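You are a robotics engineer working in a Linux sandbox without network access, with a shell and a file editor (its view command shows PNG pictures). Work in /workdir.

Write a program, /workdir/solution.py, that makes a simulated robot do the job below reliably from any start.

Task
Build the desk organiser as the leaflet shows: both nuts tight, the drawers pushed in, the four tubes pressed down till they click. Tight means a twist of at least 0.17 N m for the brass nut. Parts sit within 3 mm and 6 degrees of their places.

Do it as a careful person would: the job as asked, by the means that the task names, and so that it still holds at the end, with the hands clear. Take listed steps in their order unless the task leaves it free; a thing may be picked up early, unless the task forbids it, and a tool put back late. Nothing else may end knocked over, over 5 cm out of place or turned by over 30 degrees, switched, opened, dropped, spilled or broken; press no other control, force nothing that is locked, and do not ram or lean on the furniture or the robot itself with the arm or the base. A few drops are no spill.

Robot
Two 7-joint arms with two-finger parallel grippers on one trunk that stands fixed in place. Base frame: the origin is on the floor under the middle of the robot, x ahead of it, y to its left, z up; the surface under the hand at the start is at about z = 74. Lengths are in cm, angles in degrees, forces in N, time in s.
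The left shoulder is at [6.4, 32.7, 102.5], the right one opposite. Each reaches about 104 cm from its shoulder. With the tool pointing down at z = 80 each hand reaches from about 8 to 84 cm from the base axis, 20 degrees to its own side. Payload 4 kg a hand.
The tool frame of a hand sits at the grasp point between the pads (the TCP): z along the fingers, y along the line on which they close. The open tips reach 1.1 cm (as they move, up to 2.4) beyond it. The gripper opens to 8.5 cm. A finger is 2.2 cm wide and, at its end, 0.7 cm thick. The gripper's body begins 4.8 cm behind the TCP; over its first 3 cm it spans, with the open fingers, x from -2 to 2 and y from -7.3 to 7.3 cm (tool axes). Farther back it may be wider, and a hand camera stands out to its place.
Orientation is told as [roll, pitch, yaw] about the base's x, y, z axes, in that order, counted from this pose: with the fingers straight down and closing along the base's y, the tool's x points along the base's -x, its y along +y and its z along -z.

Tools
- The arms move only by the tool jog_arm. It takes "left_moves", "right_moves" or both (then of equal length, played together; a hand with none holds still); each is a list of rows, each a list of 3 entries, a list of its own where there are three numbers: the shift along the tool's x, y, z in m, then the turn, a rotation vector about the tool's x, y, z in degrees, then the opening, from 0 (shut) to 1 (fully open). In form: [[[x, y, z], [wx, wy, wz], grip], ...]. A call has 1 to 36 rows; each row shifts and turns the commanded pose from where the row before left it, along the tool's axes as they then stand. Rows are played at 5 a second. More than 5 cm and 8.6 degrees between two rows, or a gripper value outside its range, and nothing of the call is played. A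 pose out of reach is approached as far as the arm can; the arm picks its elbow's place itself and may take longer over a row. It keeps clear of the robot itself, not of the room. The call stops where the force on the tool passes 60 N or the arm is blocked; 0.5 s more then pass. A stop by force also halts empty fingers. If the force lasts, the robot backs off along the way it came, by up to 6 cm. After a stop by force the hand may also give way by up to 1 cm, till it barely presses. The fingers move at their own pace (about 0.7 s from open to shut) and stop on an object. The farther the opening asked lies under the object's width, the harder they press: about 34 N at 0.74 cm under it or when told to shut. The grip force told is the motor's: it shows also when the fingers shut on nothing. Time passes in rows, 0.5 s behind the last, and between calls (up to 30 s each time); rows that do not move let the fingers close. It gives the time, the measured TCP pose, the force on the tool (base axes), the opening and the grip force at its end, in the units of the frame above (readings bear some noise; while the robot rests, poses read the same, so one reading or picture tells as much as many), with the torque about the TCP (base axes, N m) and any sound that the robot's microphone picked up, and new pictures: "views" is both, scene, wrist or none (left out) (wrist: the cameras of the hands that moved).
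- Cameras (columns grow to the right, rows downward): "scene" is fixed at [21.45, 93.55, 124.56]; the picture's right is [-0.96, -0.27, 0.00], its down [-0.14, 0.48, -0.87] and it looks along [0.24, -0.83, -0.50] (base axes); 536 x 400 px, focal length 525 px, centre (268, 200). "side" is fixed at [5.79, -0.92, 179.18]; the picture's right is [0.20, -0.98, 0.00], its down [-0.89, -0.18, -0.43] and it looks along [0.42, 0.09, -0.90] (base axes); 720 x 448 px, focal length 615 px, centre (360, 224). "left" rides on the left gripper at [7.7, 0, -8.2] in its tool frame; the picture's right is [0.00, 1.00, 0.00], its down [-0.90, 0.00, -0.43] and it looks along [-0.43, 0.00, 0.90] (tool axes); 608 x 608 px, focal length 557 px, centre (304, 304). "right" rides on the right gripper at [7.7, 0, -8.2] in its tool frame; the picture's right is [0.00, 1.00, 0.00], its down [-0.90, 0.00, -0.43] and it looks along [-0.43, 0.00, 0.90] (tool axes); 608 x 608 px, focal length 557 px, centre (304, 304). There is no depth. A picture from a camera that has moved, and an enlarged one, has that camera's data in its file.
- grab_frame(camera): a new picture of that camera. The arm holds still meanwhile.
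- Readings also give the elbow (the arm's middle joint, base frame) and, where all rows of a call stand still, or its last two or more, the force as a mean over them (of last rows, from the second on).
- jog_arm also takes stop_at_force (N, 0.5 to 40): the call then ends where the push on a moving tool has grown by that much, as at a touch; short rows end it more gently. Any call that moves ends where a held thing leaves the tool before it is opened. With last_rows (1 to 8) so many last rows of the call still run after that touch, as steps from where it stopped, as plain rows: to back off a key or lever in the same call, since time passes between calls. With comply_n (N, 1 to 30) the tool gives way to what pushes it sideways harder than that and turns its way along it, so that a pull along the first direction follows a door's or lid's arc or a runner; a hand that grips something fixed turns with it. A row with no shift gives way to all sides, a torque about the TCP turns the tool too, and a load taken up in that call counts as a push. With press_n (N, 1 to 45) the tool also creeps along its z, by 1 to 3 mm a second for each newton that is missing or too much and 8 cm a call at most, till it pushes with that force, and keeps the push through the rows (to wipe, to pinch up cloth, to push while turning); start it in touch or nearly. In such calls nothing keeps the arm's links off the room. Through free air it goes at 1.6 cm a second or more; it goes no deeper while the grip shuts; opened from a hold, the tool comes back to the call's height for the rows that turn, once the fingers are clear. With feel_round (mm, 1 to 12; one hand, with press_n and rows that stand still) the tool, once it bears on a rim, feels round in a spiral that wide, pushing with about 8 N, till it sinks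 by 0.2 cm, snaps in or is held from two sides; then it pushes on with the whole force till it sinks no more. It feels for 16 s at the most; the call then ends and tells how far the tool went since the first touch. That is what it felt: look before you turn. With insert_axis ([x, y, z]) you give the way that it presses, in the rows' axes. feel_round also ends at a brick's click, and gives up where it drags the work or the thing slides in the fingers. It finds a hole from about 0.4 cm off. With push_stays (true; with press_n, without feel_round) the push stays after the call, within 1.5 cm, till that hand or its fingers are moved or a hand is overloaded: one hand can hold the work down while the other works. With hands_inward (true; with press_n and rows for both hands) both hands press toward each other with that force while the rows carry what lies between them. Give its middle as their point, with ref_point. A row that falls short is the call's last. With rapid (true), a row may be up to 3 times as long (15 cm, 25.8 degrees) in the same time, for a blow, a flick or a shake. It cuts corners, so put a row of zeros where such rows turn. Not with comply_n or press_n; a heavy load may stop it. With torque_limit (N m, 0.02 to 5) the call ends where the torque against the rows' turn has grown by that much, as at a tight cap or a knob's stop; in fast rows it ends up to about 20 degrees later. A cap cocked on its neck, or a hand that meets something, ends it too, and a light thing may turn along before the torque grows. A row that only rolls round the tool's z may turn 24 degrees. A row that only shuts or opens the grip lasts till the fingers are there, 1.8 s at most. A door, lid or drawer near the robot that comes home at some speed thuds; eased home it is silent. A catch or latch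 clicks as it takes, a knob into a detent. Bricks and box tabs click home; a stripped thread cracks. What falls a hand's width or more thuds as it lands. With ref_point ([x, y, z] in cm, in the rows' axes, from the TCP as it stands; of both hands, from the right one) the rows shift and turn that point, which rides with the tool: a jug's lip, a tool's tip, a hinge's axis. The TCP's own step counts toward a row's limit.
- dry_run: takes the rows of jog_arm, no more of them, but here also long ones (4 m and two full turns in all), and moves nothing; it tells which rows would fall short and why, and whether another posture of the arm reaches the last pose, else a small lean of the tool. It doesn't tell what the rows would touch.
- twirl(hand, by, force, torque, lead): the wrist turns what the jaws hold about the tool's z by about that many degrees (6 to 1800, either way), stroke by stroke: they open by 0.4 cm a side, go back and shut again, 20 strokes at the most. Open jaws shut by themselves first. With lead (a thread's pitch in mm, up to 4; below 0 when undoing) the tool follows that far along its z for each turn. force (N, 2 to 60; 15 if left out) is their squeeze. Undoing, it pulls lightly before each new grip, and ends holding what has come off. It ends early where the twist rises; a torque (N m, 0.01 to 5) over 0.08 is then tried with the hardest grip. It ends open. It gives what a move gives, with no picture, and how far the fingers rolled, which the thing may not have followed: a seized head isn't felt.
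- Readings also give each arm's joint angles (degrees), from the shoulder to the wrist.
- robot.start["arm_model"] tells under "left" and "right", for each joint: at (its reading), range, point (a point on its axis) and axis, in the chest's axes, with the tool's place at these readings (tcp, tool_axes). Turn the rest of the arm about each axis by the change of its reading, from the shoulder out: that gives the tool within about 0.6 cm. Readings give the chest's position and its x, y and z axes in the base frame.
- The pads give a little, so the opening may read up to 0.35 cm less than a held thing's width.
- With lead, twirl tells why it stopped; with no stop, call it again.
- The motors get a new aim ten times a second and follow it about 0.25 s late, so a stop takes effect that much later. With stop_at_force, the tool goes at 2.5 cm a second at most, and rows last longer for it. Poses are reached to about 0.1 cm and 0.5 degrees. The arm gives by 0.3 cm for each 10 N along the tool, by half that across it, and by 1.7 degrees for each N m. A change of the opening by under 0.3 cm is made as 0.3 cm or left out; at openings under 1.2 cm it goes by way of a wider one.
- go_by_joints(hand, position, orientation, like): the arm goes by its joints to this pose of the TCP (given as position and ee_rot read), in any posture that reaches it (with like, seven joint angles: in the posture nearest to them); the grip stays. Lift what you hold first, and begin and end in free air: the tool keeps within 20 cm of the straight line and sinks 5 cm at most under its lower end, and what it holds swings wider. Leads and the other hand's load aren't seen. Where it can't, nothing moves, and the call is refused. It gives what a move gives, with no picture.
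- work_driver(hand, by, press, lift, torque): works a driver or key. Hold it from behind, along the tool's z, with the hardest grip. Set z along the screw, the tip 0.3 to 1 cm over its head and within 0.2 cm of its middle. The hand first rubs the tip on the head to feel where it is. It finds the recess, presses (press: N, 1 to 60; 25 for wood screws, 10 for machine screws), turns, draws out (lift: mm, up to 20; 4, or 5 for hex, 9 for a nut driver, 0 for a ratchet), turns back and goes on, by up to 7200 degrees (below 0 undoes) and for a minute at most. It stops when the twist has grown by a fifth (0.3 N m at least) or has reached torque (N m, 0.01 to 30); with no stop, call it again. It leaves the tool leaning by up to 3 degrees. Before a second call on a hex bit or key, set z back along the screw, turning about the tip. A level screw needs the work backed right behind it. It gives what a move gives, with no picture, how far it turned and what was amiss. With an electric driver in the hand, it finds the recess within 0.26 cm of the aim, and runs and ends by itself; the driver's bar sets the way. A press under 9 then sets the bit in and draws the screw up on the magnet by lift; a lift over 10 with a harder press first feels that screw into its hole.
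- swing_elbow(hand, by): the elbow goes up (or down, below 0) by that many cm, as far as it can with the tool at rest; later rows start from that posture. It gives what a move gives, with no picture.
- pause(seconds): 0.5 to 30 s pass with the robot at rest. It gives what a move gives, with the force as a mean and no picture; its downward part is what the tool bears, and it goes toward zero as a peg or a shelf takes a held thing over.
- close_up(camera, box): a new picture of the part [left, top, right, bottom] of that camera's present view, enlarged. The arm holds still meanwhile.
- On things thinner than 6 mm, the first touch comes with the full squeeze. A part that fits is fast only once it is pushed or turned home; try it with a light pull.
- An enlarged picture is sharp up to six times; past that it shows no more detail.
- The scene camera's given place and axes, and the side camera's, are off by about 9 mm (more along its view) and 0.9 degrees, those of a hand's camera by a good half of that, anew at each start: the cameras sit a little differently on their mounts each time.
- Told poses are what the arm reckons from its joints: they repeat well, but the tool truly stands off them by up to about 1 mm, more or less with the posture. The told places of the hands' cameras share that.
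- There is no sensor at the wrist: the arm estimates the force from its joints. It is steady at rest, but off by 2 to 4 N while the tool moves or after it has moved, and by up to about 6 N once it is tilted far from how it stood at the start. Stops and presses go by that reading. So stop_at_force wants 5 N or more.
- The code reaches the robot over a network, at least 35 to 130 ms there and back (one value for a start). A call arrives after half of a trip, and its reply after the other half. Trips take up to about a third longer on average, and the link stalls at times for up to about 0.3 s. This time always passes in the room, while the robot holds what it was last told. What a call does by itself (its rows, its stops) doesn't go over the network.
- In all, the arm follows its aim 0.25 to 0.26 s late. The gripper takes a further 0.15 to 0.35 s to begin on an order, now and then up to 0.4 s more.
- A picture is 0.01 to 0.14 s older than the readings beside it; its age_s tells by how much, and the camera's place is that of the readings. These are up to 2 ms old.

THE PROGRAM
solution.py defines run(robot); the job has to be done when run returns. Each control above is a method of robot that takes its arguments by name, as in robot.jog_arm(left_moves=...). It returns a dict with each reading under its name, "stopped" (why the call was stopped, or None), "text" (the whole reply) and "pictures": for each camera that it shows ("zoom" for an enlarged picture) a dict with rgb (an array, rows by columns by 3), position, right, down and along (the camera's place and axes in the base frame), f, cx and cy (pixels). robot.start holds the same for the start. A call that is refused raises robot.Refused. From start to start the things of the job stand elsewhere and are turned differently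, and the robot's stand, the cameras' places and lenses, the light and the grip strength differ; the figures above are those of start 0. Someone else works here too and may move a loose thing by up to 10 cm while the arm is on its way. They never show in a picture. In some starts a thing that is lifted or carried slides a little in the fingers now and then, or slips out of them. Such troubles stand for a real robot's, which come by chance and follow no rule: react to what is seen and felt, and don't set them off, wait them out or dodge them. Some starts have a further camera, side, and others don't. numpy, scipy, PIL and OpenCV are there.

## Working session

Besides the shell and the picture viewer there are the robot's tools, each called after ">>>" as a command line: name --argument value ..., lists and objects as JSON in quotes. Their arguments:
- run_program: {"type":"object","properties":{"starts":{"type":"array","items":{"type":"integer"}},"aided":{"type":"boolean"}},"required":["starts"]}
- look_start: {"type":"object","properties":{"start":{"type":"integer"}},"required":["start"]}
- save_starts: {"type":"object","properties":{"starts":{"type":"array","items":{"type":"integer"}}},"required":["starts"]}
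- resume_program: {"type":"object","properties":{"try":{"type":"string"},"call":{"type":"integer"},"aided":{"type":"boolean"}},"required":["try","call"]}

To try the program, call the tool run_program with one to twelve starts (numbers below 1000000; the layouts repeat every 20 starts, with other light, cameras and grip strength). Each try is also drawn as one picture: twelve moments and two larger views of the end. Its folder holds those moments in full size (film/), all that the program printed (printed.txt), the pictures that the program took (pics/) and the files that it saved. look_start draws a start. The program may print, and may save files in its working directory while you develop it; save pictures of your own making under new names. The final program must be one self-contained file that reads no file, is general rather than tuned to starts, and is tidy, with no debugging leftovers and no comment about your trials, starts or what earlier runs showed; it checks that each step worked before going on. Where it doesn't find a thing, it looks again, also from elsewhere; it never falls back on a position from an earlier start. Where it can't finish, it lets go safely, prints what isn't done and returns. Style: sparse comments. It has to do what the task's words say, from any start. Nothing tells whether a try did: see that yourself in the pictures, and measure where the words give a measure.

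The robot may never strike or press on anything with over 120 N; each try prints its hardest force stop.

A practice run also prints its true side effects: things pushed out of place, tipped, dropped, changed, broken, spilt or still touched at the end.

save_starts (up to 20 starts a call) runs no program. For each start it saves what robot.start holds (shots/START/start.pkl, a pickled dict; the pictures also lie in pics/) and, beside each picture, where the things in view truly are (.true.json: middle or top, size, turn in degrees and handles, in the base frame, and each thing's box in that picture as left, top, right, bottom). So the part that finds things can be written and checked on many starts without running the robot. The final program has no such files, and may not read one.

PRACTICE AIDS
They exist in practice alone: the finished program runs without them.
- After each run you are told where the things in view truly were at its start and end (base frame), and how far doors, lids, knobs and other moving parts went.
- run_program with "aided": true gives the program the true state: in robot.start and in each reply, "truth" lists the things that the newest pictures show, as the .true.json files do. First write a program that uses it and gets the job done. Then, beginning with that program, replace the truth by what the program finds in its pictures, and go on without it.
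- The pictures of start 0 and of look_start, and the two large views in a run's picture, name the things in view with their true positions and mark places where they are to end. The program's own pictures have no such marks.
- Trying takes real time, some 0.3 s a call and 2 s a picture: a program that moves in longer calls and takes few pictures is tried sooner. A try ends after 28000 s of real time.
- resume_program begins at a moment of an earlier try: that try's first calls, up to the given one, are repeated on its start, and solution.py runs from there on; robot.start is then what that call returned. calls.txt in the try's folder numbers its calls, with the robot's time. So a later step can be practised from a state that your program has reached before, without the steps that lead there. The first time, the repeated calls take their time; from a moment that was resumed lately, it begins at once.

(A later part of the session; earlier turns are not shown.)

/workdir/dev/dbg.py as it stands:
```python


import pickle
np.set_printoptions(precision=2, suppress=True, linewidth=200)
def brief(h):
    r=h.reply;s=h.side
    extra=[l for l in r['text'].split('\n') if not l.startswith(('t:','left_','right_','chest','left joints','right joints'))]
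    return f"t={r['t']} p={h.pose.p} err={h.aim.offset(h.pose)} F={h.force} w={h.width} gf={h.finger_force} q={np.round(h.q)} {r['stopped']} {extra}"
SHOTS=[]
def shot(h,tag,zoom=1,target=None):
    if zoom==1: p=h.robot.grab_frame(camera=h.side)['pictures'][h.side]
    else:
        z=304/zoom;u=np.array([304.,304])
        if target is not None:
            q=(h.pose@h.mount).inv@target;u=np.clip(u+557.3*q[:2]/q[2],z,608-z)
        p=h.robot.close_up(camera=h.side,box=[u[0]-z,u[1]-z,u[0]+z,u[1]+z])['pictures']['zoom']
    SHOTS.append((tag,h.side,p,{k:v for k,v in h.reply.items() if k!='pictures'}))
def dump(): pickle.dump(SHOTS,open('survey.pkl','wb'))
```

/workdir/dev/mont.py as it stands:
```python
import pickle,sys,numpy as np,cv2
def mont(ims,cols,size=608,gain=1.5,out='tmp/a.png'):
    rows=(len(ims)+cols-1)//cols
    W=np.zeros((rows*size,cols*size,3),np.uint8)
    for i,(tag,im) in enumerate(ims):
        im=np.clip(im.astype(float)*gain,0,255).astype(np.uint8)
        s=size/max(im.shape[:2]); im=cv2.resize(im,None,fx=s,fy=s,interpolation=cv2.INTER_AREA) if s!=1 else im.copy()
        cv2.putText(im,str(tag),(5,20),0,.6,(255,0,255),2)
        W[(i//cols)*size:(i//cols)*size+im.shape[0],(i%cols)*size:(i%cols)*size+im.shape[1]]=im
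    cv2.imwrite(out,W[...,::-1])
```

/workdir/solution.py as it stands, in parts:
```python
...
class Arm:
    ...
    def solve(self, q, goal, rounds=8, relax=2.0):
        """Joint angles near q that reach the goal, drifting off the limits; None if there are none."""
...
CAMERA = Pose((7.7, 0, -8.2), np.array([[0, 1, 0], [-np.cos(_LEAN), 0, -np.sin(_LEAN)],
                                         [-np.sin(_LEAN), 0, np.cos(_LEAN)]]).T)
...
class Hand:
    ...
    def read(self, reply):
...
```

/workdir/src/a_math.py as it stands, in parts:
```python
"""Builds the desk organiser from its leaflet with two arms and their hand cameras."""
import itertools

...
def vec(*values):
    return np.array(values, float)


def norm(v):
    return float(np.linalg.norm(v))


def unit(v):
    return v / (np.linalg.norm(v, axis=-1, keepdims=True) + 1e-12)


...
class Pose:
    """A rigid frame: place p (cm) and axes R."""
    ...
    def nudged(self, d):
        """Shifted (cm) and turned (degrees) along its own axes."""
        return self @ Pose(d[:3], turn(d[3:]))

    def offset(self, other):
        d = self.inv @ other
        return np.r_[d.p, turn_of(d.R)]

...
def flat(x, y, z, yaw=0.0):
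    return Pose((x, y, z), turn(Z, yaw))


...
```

View /workdir/tmp/a.png

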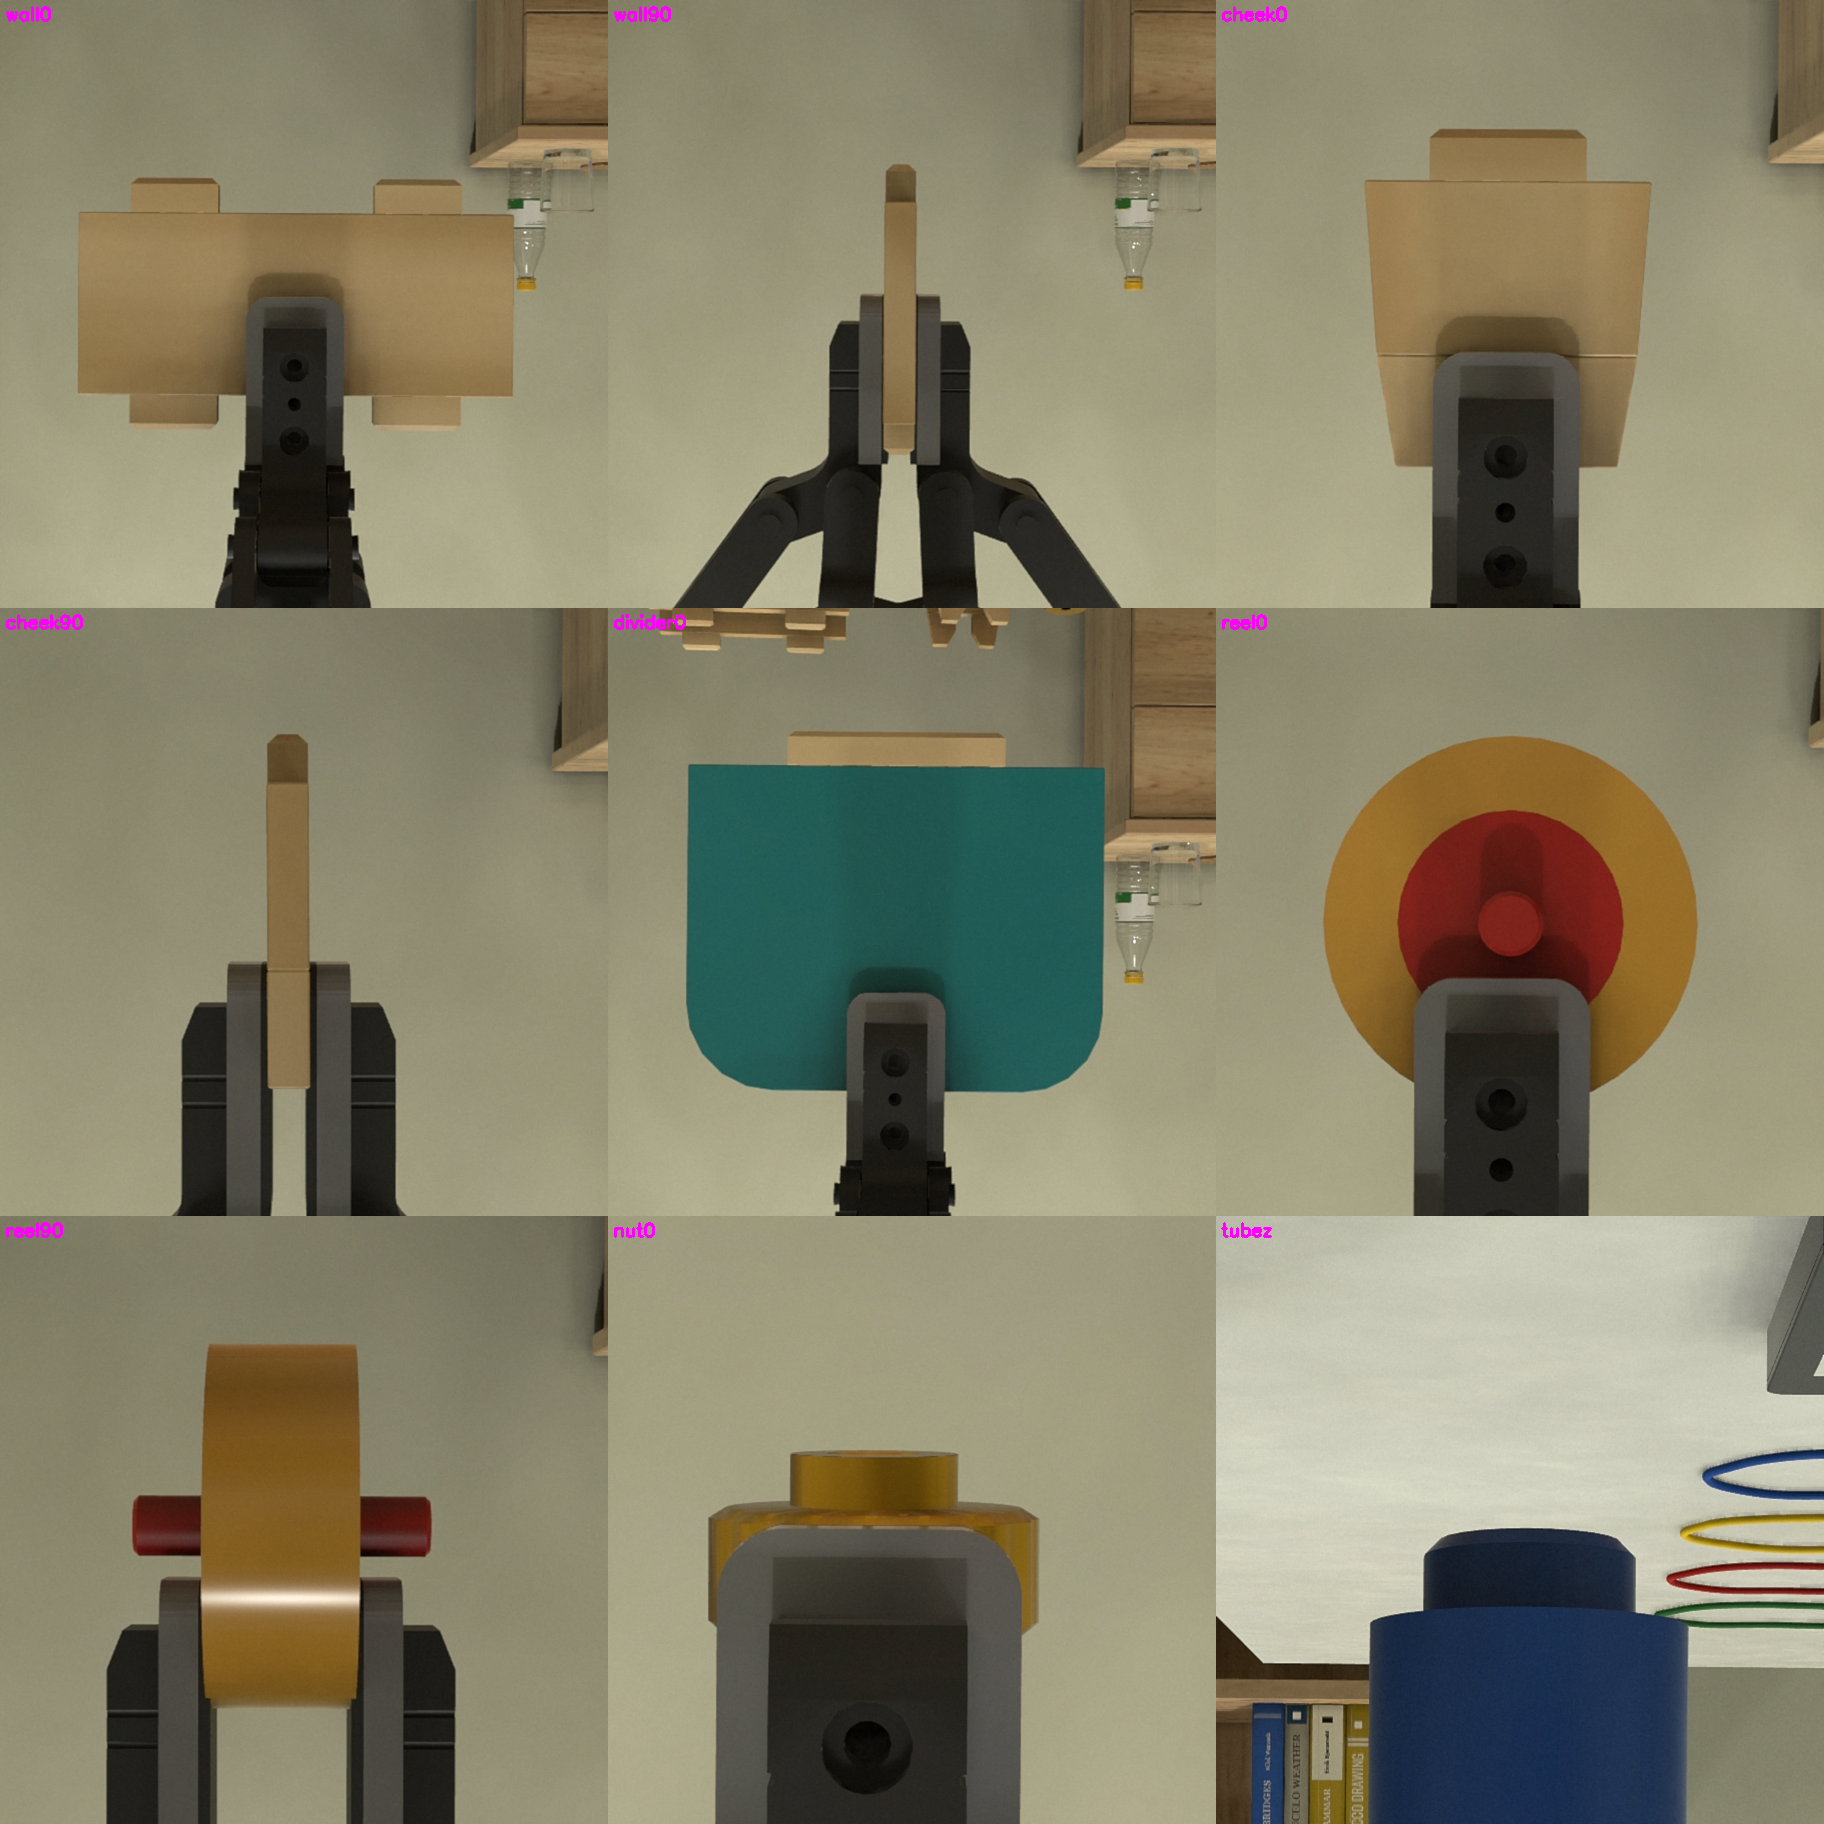

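View /workdir/tmp/b.png

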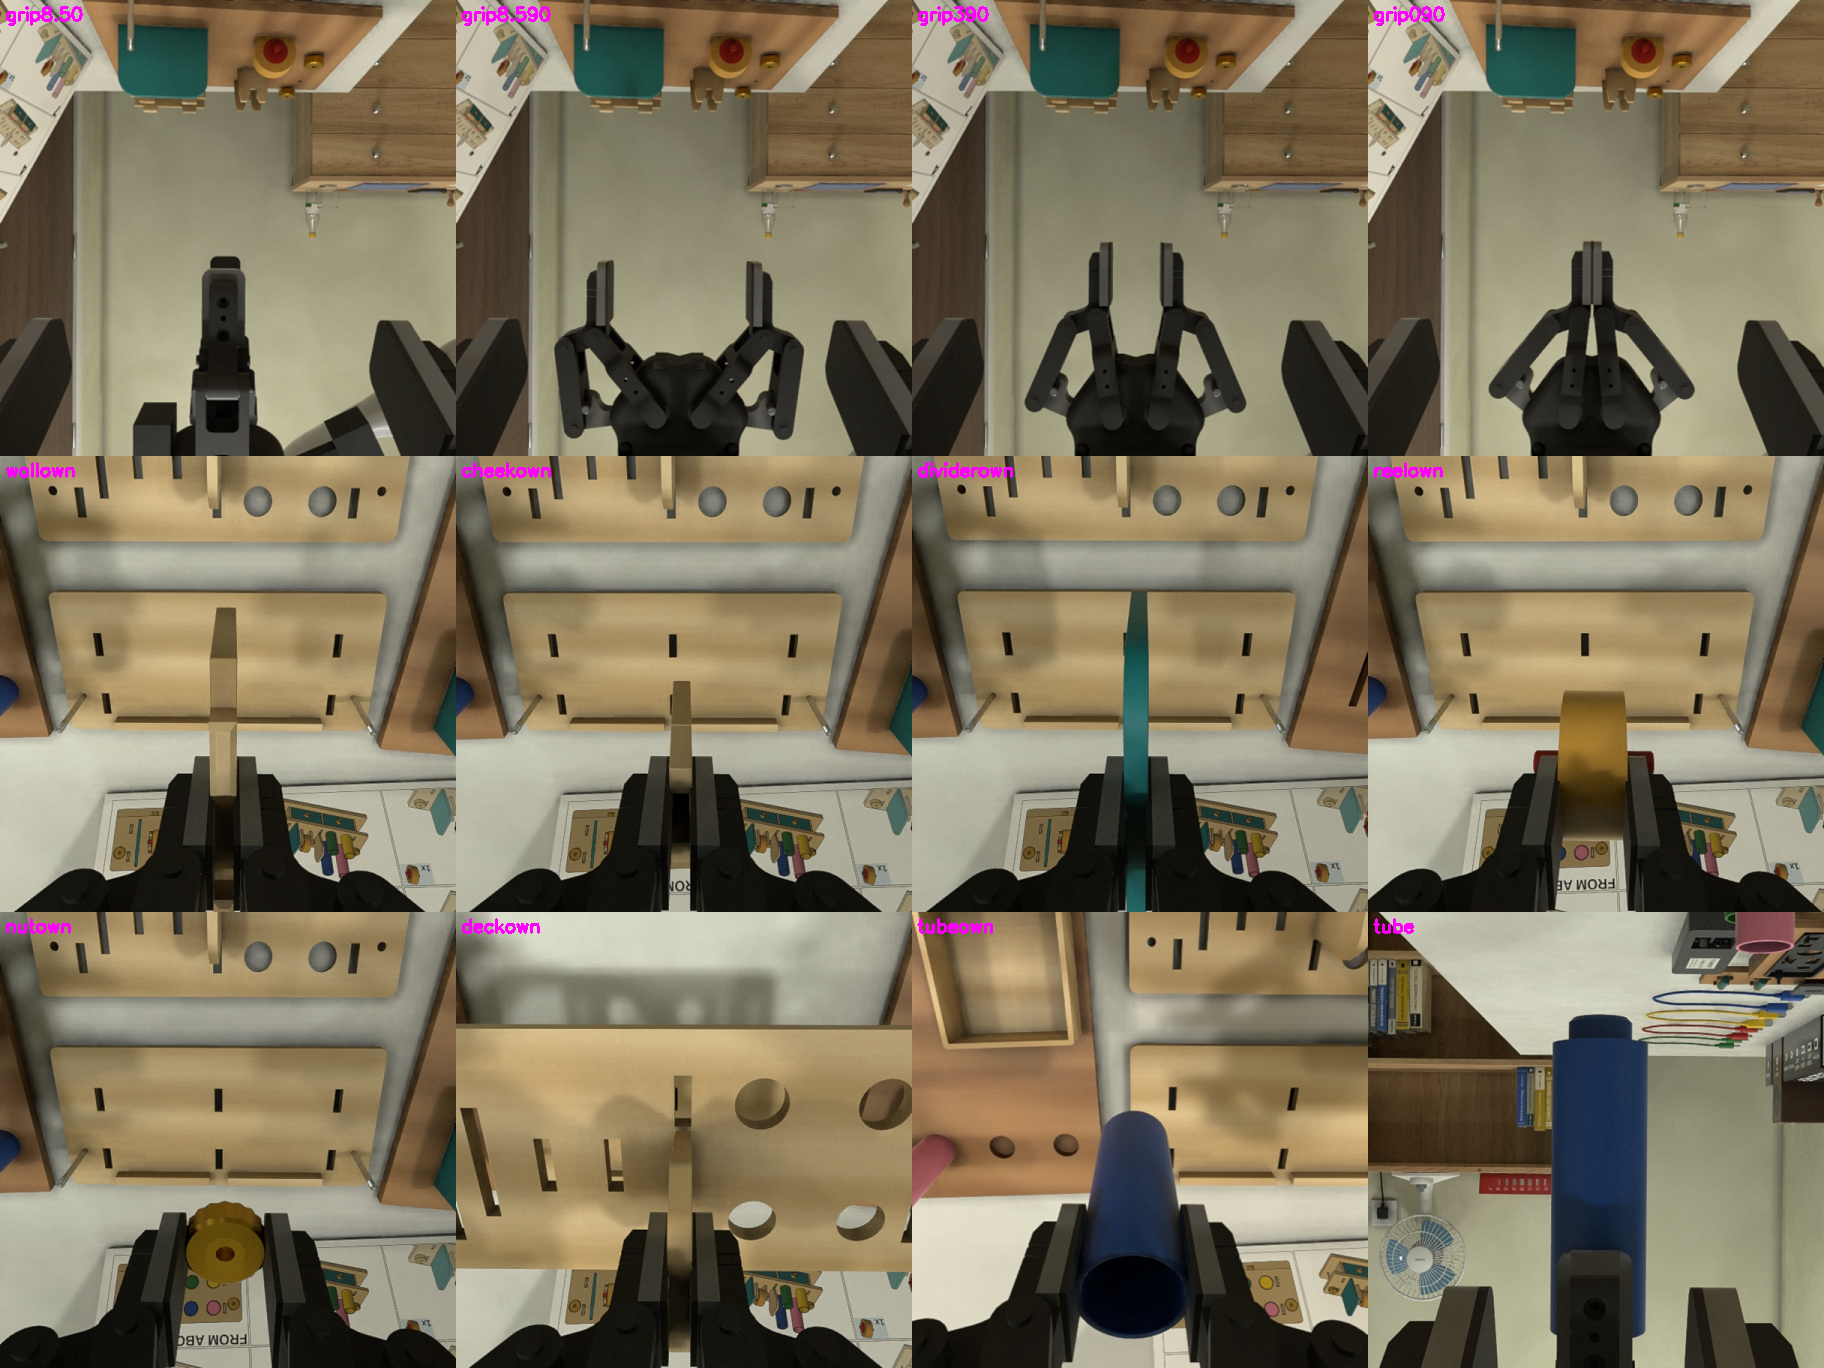

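```bash
cd /workdir
cat > src/d_parts.py <<'E'


ALONG_X = np.array([Y, Z, X]).T
ALONG_Y = np.array([X, Z, -Y]).T


def oblong(x0, x1, y0, y1):
    return np.array([[x0, y0], [x1, y0], [x1, y1], [x0, y1]], float)


def circle(radius, x=0.0, y=0.0, n=32):
    a = np.arange(n) * 2 * np.pi / n
    return np.c_[x + radius * np.cos(a), y + radius * np.sin(a)]


def rounded(x0, x1, y0, y1, r):
    arcs = circle(r, n=24)[np.arange(25) % 24]
    centres = [(x1 - r, y1 - r), (x0 + r, y1 - r), (x0 + r, y0 + r), (x1 - r, y0 + r)]
    return np.vstack([arcs[6 * i:6 * i + 7] + c for i, c in enumerate(centres)])


def mirrored(half):
    return np.array(half + [(-x, y) for x, y in half[::-1]], float)


def walk(outline, spacing):
    """Points along a closed outline, with the direction and the number of the side at each."""
    sides = np.roll(outline, -1, 0) - outline
    lengths = np.linalg.norm(sides, axis=1)
    n = max(int(lengths.sum() / spacing), 12)
    s = (np.arange(n) + 0.5) * lengths.sum() / n
    i = np.searchsorted(np.cumsum(lengths), s)
    return outline[i] + unit(sides[i]) * (s - np.cumsum(lengths)[i] + lengths[i])[:, None], unit(sides[i]), i


def lifted(points, z):
    return np.c_[points, np.full(len(points), z)]


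class Prism:
    """A convex outline drawn out from low to high along the third of the axes."""

    def __init__(self, outline, low, high, paint="wood", axes=np.eye(3), sharp=True):
        self.outline = cv2.convexHull(np.float32(outline))[:, 0].astype(float)
        self.low, self.high, self.paint, self.axes, self.sharp = low, high, paint, axes, sharp
        sides = unit(np.roll(self.outline, -1, 0) - self.outline)
        self.flanks = lifted(np.c_[sides[:, 1], -sides[:, 0]], 0)
        self.normals = np.vstack([self.flanks, Z, -Z]) @ axes.T
        self.offsets = np.r_[(self.flanks[:, :2] * self.outline).sum(1), high, -low]
        self.corners = np.vstack([lifted(self.outline, low), lifted(self.outline, high)]) @ axes.T

    def distance(self, points):
        return (points @ self.normals.T - self.offsets).max(1)

    def hides(self, eye, points, margin):
        rate = (points - eye) @ self.normals.T
        room = self.offsets + margin - self.normals @ eye
        t = room / np.where(abs(rate) < 1e-9, 1e-9, rate)
        enter, leave = np.where(rate < 0, t, 0).max(1), np.where(rate >= 0, t, 1).min(1)
        return enter < leave

    def edges(self, spacing):
        """Rows of point, direction, the normals of both faces, and kind (1: seen only as an outline)."""
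        points, along, i = walk(self.outline, spacing)
        rows = [np.c_[lifted(points, z), lifted(along, 0), self.flanks[i], np.tile(n, (len(i), 1)), 0 * i]
                for z, n in ((self.low, -Z), (self.high, Z))]
        count = max(1, int((self.high - self.low) / spacing))
        for corner, a, b in zip(self.outline, self.flanks, np.roll(self.flanks, 1, 0)):
            rows.append([np.r_[corner, z, Z, a, b, a @ b > 0.88]
                         for z in self.low + (np.arange(count) + 0.5) / count * (self.high - self.low)])
        rows = np.vstack(rows)
        return np.c_[(rows[:, :12].reshape(-1, 3) @ self.axes.T).reshape(-1, 12), rows[:, 12]]

    def skin(self, spacing):
        """Rows of point and normal on the faces."""
        def ticks(a, b):
            n = max(1, round((b - a) / spacing))
            return a + (np.arange(n) + 0.5) / n * (b - a)

        points, _, i = walk(self.outline, spacing)
        rows = [np.c_[lifted(points, z), self.flanks[i]] for z in ticks(self.low, self.high)]
        grid = np.array(list(itertools.product(*map(ticks, self.outline.min(0), self.outline.max(0)))))
        grid = grid[(grid @ self.flanks[:, :2].T - self.offsets[:-2]).max(1) < -0.05]
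        rows += [np.c_[lifted(grid, z), np.tile(n, (len(grid), 1))] for z, n in ((self.low, -Z), (self.high, Z))]
        return (np.vstack(rows).reshape(-1, 3) @ self.axes.T).reshape(-1, 6)


def box(x0, x1, y0, y1, z0, z1, paint="wood", sharp=True):
    return Prism(oblong(x0, x1, y0, y1), z0, z1, paint, sharp=sharp)


def plate(outline, paint="wood"):
    return Prism(outline, -0.3, 0.3, paint, ALONG_Y)


class Shape:
    """Prisms with holes (outline, height, facing), sampled for edges and colours."""

    def __init__(self, prisms, holes=(), spacing=0.25, grain=0.6):
        self.prisms = prisms
        self.corners = np.vstack([p.corners for p in prisms])
        self.middle = (self.corners.min(0) + self.corners.max(0)) / 2
        self.radius = np.linalg.norm(self.corners - self.middle, axis=1).max()
        edges, skin, self.paints = [np.zeros((0, 13))], [], []
        for prism in prisms:
            others = [p for p in prisms if p is not prism]
            if prism.sharp:
                e = prism.edges(spacing)
                across = 0.03 * (e[:, 6:9] - e[:, 9:12]) * (1 - e[:, 12:])
                edges.append(e[(clearance(others, e[:, :3] + across) > -0.005)
                               & (clearance(others, e[:, :3] - across) > -0.005)])
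            s = prism.skin(grain)
            s = s[clearance(others, s[:, :3] + 0.03 * s[:, 3:]) > 0]
            for outline, _, _ in holes:
                if prism.paint == "wood":
                    s = s[Prism(outline, -99, 99).distance(s[:, :3]) > 0.15]
            skin.append(s)
            self.paints += [prism.paint] * len(s)
        for outline, z, facing in holes:
            points, along, i = walk(outline, spacing / 1.5)
            inward = lifted(np.c_[-along[:, 1], along[:, 0]], 0)
            edges.append(np.c_[lifted(points, z), lifted(along, 0), inward, np.tile(facing * Z, (len(i), 1)), 0 * i + 2])
        self.edges, self.skin, self.paints = np.vstack(edges), np.vstack(skin), np.array(self.paints)
        self.hull = np.vstack([self.skin[:, :3], self.corners] + [p.edges(grain)[:, :3] for p in prisms if len(p.outline) < 9])


def clearance(prisms, points):
    return np.min([p.distance(points) for p in prisms], axis=0) if prisms else np.full(len(points), 99.0)


def slot(x, y, length):
    return oblong(x - length / 2 - 0.02, x + length / 2 + 0.02, y - 0.32, y + 0.32)


def tab(x, length, root, way):
    shank, tip = sorted((root, root + 0.66 * way)), sorted((root + 0.66 * way, root + 0.8 * way))
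    return [box(x - length / 2, x + length / 2, -0.3, 0.3, *shank),
            box(x - length / 2 + 0.14, x + length / 2 - 0.14, -0.16, 0.16, *tip)]


def tube(length, paint):
    return Shape([Prism(circle(1.5), 0, length, paint), Prism(circle(1.0), -0.66, 0, paint),
                  Prism(circle(0.86), -0.8, -0.66, paint)], [(circle(1.34), length, 1)])


# Frames: x to the back, y to the left, z up from the face that the part rests on when built in.
FLOOR_TOP, WALL_HEIGHT, DECK_THICKNESS, ROD_TOP = 1.3, 4.2, 0.9, 7.3
DECK_TOP = FLOOR_TOP + WALL_HEIGHT + DECK_THICKNESS
WALL_SLOTS = [slot(x, y, 2.0) for x in (-2.8, 2.8) for y in (-10, 0, 10)]
RODS = [(2.0, 11.9), (2.0, -11.9)]
TUBE_HOLES = {"green": (-2.7, 3.0), "yellow": (-2.7, 7.7), "blue": (2.7, 3.0), "pink": (2.7, 7.7)}
TUBE_LENGTHS = {"green": 6.0, "yellow": 6.0, "blue": 9.0, "pink": 9.0}
SHAPES = {
    "floor": Shape([Prism(rounded(-7.2, 5.5, -13.5, 13.5, 0.6), 0.3, FLOOR_TOP),
                    box(4.45, 5.2, 0.7, 9.3, FLOOR_TOP, 2.5), box(4.45, 5.2, -9.3, -0.7, FLOOR_TOP, 2.5)]
                   + [Prism(circle(0.25, *rod, n=8), FLOOR_TOP, ROD_TOP, "steel", sharp=False) for rod in RODS],
                   [(s, FLOOR_TOP, 1) for s in WALL_SLOTS], spacing=0.4, grain=1.2),
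    "deck": Shape([Prism(rounded(-5.5, 5.5, -13.5, 13.5, 0.6), 0, DECK_THICKNESS),
                   plate(mirrored([(1.75, 0.9), (3.0, 5.9), (3.0, 6.2), (2.5, 7.45), (2.25, 7.78), (1.8, 7.9)]))],
                  [(s, DECK_THICKNESS, 1) for s in WALL_SLOTS + [slot(0, -2.8, 2.4), slot(0, -5.6, 2.4), slot(0, -8.2, 5.0)]
                   + [circle(1.025, *h) for h in TUBE_HOLES.values()] + [circle(0.3, *r) for r in RODS]],
                  spacing=0.4, grain=1.2),
    "wall": Shape([box(-5, 5, -0.3, 0.3, 0, WALL_HEIGHT)]
                  + [p for x in (-2.8, 2.8) for p in tab(x, 2.0, 0, -1) + tab(x, 2.0, WALL_HEIGHT, 1)], spacing=0.2),
    "cheek": Shape([plate(mirrored([(2.2, 0), (2.0, 2.68)]))] + tab(0, 2.4, 0, -1)
                   + [plate(vec((2.0, 2.68), (1.7, 4.4), (0.9, 4.4), (0.47, 3.6), (0.47, 2.68)) * (s, 1)) for s in (1, -1)],
                   spacing=0.12, grain=0.45),
    "divider": Shape([plate(mirrored([(4.8, 0), (4.8, 5.5), (4.73, 6.02), (4.45, 6.6), (3.98, 7.08), (3.4, 7.4), (2.8, 7.5)]),
                            "teal")] + tab(0, 5.0, 0, -1), spacing=0.2),
    "reel": Shape([Prism(circle(2.4, n=48), -0.95, 0.95, "tape", ALONG_Y), Prism(circle(1.44), -0.96, 0.96, "red", ALONG_Y),
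                   Prism(circle(0.4, n=16), -1.95, 1.95, "red", ALONG_Y)], spacing=0.2, grain=0.45),
    "nut": Shape([Prism(circle(1.22), 0.5, 1.3, "brass"), Prism(circle(1.1), 0.4, 1.4, "brass"),
                  Prism(circle(0.63, n=24), 0, 0.4, "brass")],
                 [(circle(0.24), 1.4, 1), (circle(0.24), 0, -1)], spacing=0.15, grain=0.35),
    "drawer": Shape([box(-4.5, 4.5, -4.55, 4.55, 0, 0.4), box(-4.5, -4.1, -4.55, 4.55, 0.4, 3.9),
                     box(4.1, 4.5, -4.55, 4.55, 0.4, 3.9), box(-4.1, 4.1, -4.55, -4.15, 0.4, 3.9),
                     box(-4.1, 4.1, 4.15, 4.55, 0.4, 3.9), box(-4.56, -4.5, -4.55, 4.55, 0, 3.9, "teal"),
                     Prism(circle(0.7, 0, 1.95, 24), -5.9, -4.56, "brass", ALONG_X)], spacing=0.3, grain=0.7),
    **{colour: tube(length, colour) for colour, length in TUBE_LENGTHS.items()},
}


def tip_reach(opening):
    return float(np.interp(opening, (0, 2, 4, 6, 8.5), (2.4, 2.36, 2.2, 1.85, 1.1)))


@functools.lru_cache(maxsize=None)
def _gripper(opening):
    h, tip = opening / 2, tip_reach(opening)
    knuckle = (6.4 + 0.6 * min(opening / 4, 1), -7.4 - opening / 8.5)
    prisms = [box(-2, 2, -2.4, 2.4, -7, -4.7, sharp=False), Prism(circle(4.3, n=12), -14.5, -7, sharp=False),
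              Prism(circle(4.8, n=12), -36, -14.5, sharp=False), box(-5.8, -3, -2, 2, -14, -7.2, sharp=False),
              Prism(vec((3, -10.5), (6.2, -7.2), (9.8, -8.9), (8.3, -12.2), (3, -13.5)), -2.3, 2.3, axes=ALONG_Y, sharp=False)]
    for side in (1, -1):
        for half_width, outline in (
                (1.1, [(h, tip), (h + 0.7, tip), (h + 0.7, tip - 3.75), (h, tip - 3.75)]),
                (0.75, [(h + 0.7, tip - 0.6), (h + 1.15, tip - 0.6), (h + 1.35, tip - 1.2), (h + 1.35, tip - 3.75),
                        (h + 0.7, tip - 3.75)]),
                (1.45, [(h + 0.1, tip - 3.75), (h + 1.35, tip - 3.75), (h + 2.85, tip - 4.3), knuckle, (knuckle[0], -9.5),
                        (2.4, -9.5), (min(h, 2.4), -6)]),
                (2.0, [(h + 0.1, tip - 4.2), (h + 1.4, tip - 4.2), (2.4, -9), (0.6, -9)])):
            prisms.append(Prism(np.array(outline) * (side, 1), -half_width, half_width, axes=ALONG_X, sharp=False))
    shape = Shape(prisms, grain=0.5)
    cells = np.where(shape.hull[:, 2:] > -3, 0.35, np.where(shape.hull[:, 2:] > -14, 1.0, 2.2))
    shape.hull = shape.hull[np.unique(np.c_[np.round(shape.hull / cells), cells], axis=0, return_index=True)[1]]
    return shape


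def gripper(opening):
    return _gripper(round(float(opening) * 5) / 5)
E
sed -i 's/^import itertools/import functools\nimport itertools/' src/a_math.py
cat > src/e_vision.py <<'E'


class View:
    """A picture from a hand camera, with the tool pose at which it was taken."""

    def __init__(self, picture, tcp, mount, opening, white=None):
        axes = Rotation.from_matrix(np.array([picture["right"], picture["down"], picture["along"]]).T).as_matrix()
        self.tool = Pose(tcp, axes @ CAMERA.R.T)
        self.camera = self.tool @ mount
        self.f, self.centre = picture["f"], vec(picture["cx"], picture["cy"]) - 0.5
        self.rgb, self.fingers, self.white = picture["rgb"], gripper(opening), white
        self.size = vec(*self.rgb.shape[1::-1])
        logs = np.log(cv2.GaussianBlur(np.float32(self.rgb), (0, 0), 0.8) + 12)
        self.tones = cv2.transform(logs, np.float32([[0.35, 0.5, 0.15], [1.2, -1.2, 0], [0.35, 0.35, -0.7]]))
        self.maps = {}

    def project(self, points):
        q = (points - self.camera.p) @ self.camera.R
        return q[..., :2] / np.maximum(q[..., 2:], 0.5) * self.f + self.centre

    def on_level(self, pixels, z):
        rays = np.c_[(np.atleast_2d(pixels) - self.centre) / self.f, np.ones(len(np.atleast_2d(pixels)))] @ self.camera.R.T
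        return self.camera.p + rays * ((z - self.camera.p[2]) / np.minimum(rays[:, 2:], -0.05))

    def inside(self, pixels, border=3):
        return ((pixels > border) & (pixels < self.size - 1 - border)).all(-1)

    def scale(self, point):
        return self.f / max(norm(point - self.camera.p), 1.0)

    def unhidden(self, points, blockers):
        """Which points are in the picture and not behind the fingers or the (shape, pose, margin) blockers."""
        seen = self.inside(self.project(points))
        for shape, pose, margin in [(self.fingers, self.tool, 0.06), *blockers]:
            eye, local = pose.inv @ self.camera.p, pose.inv @ points
            if not seen.any() or np.linalg.norm(np.cross(unit(local[seen] - eye), shape.middle - eye), axis=1).min() > shape.radius + 0.3:
                continue
            for prism in shape.prisms:
                if prism.distance(eye[None])[0] > 1.5:
                    seen[seen] = ~prism.hides(eye, local[seen], margin)
        return seen

    def visible_edges(self, shape, pose, blockers):
        e = shape.edges
        to_eye = unit(pose.inv @ self.camera.p - e[:, :3])
        a, b, kind = (to_eye * e[:, 6:9]).sum(1), (to_eye * e[:, 9:12]).sum(1), e[:, 12]
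        e = e[np.where(kind == 0, np.maximum(a, b) > 0, np.where(kind == 1, a * b < 0, b > 0.2))
              & (abs((to_eye * e[:, 3:6]).sum(1)) < 0.97)]
        return e[self.unhidden(pose @ e[:, :3], [(shape, pose, -0.025), *blockers])]

    def visible_skin(self, shape, pose, blockers):
        s = shape.skin
        keep = (unit(pose.inv @ self.camera.p - s[:, :3]) * s[:, 3:]).sum(1) > 0.25
        keep[keep] = self.unhidden(pose @ s[keep, :3], [(shape, pose, -0.025), *blockers])
        return s[keep, :3], shape.paints[keep]

    def across(self, edges, pose):
        """Pixels of the edge points and the picture's directions across them (for a hole's rim: inward)."""
        points = pose @ edges[:, :3]
        pixels = self.project(points)
        along = unit(self.project(points + 0.01 * edges[:, 3:6] @ pose.R.T) - pixels)
        normals = np.c_[-along[:, 1], along[:, 0]]
        flip = ((self.project(points + 0.01 * edges[:, 6:9] @ pose.R.T) - pixels) * normals).sum(1) < 0
        return pixels, np.where(flip[:, None], -normals, normals)

    def find_edges(self, edges, pose, reach):
        """Looks across each edge point for the picture's edge: its pixel, the direction across it, and a weight."""
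        pixels, normals = self.across(edges, pose)
        ticks = np.arange(-np.ceil(reach) - 1.5, np.ceil(reach) + 1.6, 0.5)
        along = np.c_[normals[:, 1], -normals[:, 0]]
        profile = 0
        for side in (-1.5, 0, 1.5):
            at = np.float32(pixels[:, None] + normals[:, None] * ticks[:, None] + side * along[:, None])
            profile = profile + cv2.remap(self.tones, at[..., 0], at[..., 1], cv2.INTER_LINEAR, borderMode=cv2.BORDER_REPLICATE) / 3
        slope = profile[:, 2:] - profile[:, :-2]
        strength = np.linalg.norm(slope, axis=2)
        strength *= np.where((edges[:, 12:] == 2) & (slope[..., 0] > 0), 0.4, 1)
        before, here, after = strength[:, :-2], strength[:, 1:-1], strength[:, 2:]
        ticks = ticks[2:-2]
        merit = np.where((here >= before) & (here > after) & (here > 0.012),
                         np.sqrt(np.minimum(here, 0.15)) * np.exp(-(ticks / reach) ** 2), 0)
        row, best = np.arange(len(edges)), merit.argmax(1)
        a, b, c = before[row, best], here[row, best], after[row, best]
        shift = ticks[best] + np.clip(0.25 * (a - c) / np.minimum(a - 2 * b + c, -1e-6), -0.3, 0.3)
        return pixels + normals * shift[:, None], normals, (merit[row, best] > 0) * np.clip(b / 0.05, 0, 1)


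def draw(view, items, zoom=1):
    pass


def spread(shifts, turns, frame=np.eye(3)):
    """Information matrix of a pose with these standard deviations along the frame's axes (cm, degrees)."""
    both = np.kron(np.eye(2), frame)
    return both @ np.diag(1 / np.r_[shifts, turns] ** 2) @ both.T


def fit(shape, pose, views, prior, blockers=(), reach=0.4, centre=None):
    """Pulls the shape's edges onto the pictures'. The prior is an information matrix about centre (else pose)."""
    centre = centre or pose
    for k, share in enumerate((1, 1, 0.6, 0.4, 0.25, 0.15, 0.1, 0.1)):
        if k in (0, 2, 5):
            seen = [(view, view.visible_edges(shape, pose, blockers)) for view in views]
            seen = [(view, edges) for view, edges in seen if len(edges) > 3]
        found = []
        for view, edges in seen:
            pixels = max(2.0, share * reach * view.scale(pose @ shape.middle))
            found.append((view, edges[:, :3], pixels, *view.find_edges(edges, pose, pixels)))
        for _ in range(3):
            information, pull, support = prior.copy(), prior @ pose.offset(centre), []
            for view, local, pixels, targets, normals, weights in found:
                q = view.camera.inv @ (pose @ local)
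                miss = ((targets - view.project(pose @ local)) * normals).sum(1)
                grad = view.f / q[:, 2:] * np.c_[normals, -(normals * q[:, :2]).sum(1) / q[:, 2]] @ view.camera.R.T @ pose.R
                J = np.c_[grad, np.radians(np.cross(local, grad))]
                w = weights / (1 + (miss / (0.3 * pixels)) ** 2) ** 2 / max(1.0, 0.3 * pixels) ** 2
                information += J.T @ (J * w[:, None])
                pull += J.T @ (w * miss)
                support.append(np.minimum(weights * 2, 1) * (abs(miss) < max(1.2, 0.035 * view.scale(pose @ shape.middle))))
            pose = pose.nudged(np.linalg.solve(information, pull))
    support = np.concatenate(support) if support else np.zeros(1)
    return Fit(pose, float(support.mean()), len(support), information)


class Fit:
    def __init__(self, pose, support, count, information):
        self.pose, self.support, self.count, self.information = pose, support, count, information
E
cat > dev/lib.py <<'E'
import glob,pickle,sys,time,json
sys.path.insert(0,'/workdir/dev')
from mont import mont
exec(''.join(open(f).read() for f in sorted(glob.glob('/workdir/src/*.py'))))
np.set_printoptions(precision=2,suppress=True,linewidth=200)
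def overlay(view,items,blockers=(),up=2,gain=1.4):
    im=cv2.resize(np.clip(view.rgb*gain,0,255).astype(np.uint8),None,fx=up,fy=up,interpolation=cv2.INTER_CUBIC)
    for shape,pose in items:
        e=view.visible_edges(shape,pose,blockers)
        for u in view.project(pose@e[:,:3]): cv2.circle(im,tuple(int(v) for v in np.round(((u+.5)*up-.5)*16)),18,(255,0,255),-1,cv2.LINE_AA,4)
    return im
E
cat > tmp/t.py <<'E'
exec(open('dev/lib.py').read())
import re
c=pickle.load(open('tmp/cal0b.pkl','rb'));M={h:CAMERA.nudged(c[h]) for h in c}
o=pickle.load(open('runs/003_start0/survey.pkl','rb'))
L=[l for l in open('runs/003_start0/printed.txt') if l.startswith('    t=')];i=-1;V={}
for t,h,p in o:
    if not t.endswith('z'): i+=1
    V[t+h[0]]=View(p,eval(re.search(r' p=(\[.*?\])',L[i]).group(1)),M[h],8.5)
pr=spread((.3,.3,.05),(.1,.1,2))
out=[]
for name,pose,vs in[('floor',flat(56.45,11,74),['floorLzl','rodzl']),('deck',flat(40,11,74),['handlezl']),('drawer',flat(44.1,-11,75.3,2),['drawertopzr','drawersidezr','drawerfrontzr']),('cheek',flat(46.5,43.4,75.3,-5),['cheektopzl','wallsidezl']),('wall',flat(57.5,37.8,75.3,-5),['walltopzl'])]:
    t=time.time();f=fit(SHAPES[name],pose,[V[v] for v in vs],pr);print(name,f.pose.p,f.pose.yaw,f.support,f.count,time.time()-t)
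    out+=[(v,overlay(V[v],[(SHAPES[name],f.pose)],up=1)) for v in vs]
mont(out,3,gain=1)
pickle.dump({k:0 for k in V},open('tmp/k.pkl','wb'))
E
python3 tmp/t.py
```

```text
floor [56.51 10.99 73.97] 0.05284945140705859 0.7632796764373779 301 0.059372663497924805
deck [39.94 10.99 73.99] 0.07532648094194987 0.8544121980667114 295 0.06072068214416504
drawer [ 44.11 -10.99  75.28] 2.2467246902091675 0.7187868356704712 848 0.154083251953125
cheek [46.51 43.33 75.34] -5.40181328393802 0.9469958543777466 411 0.07264876365661621
wall [57.52 37.75 75.26] -5.429278217233803 0.9828440546989441 234 0.038393497467041016
```

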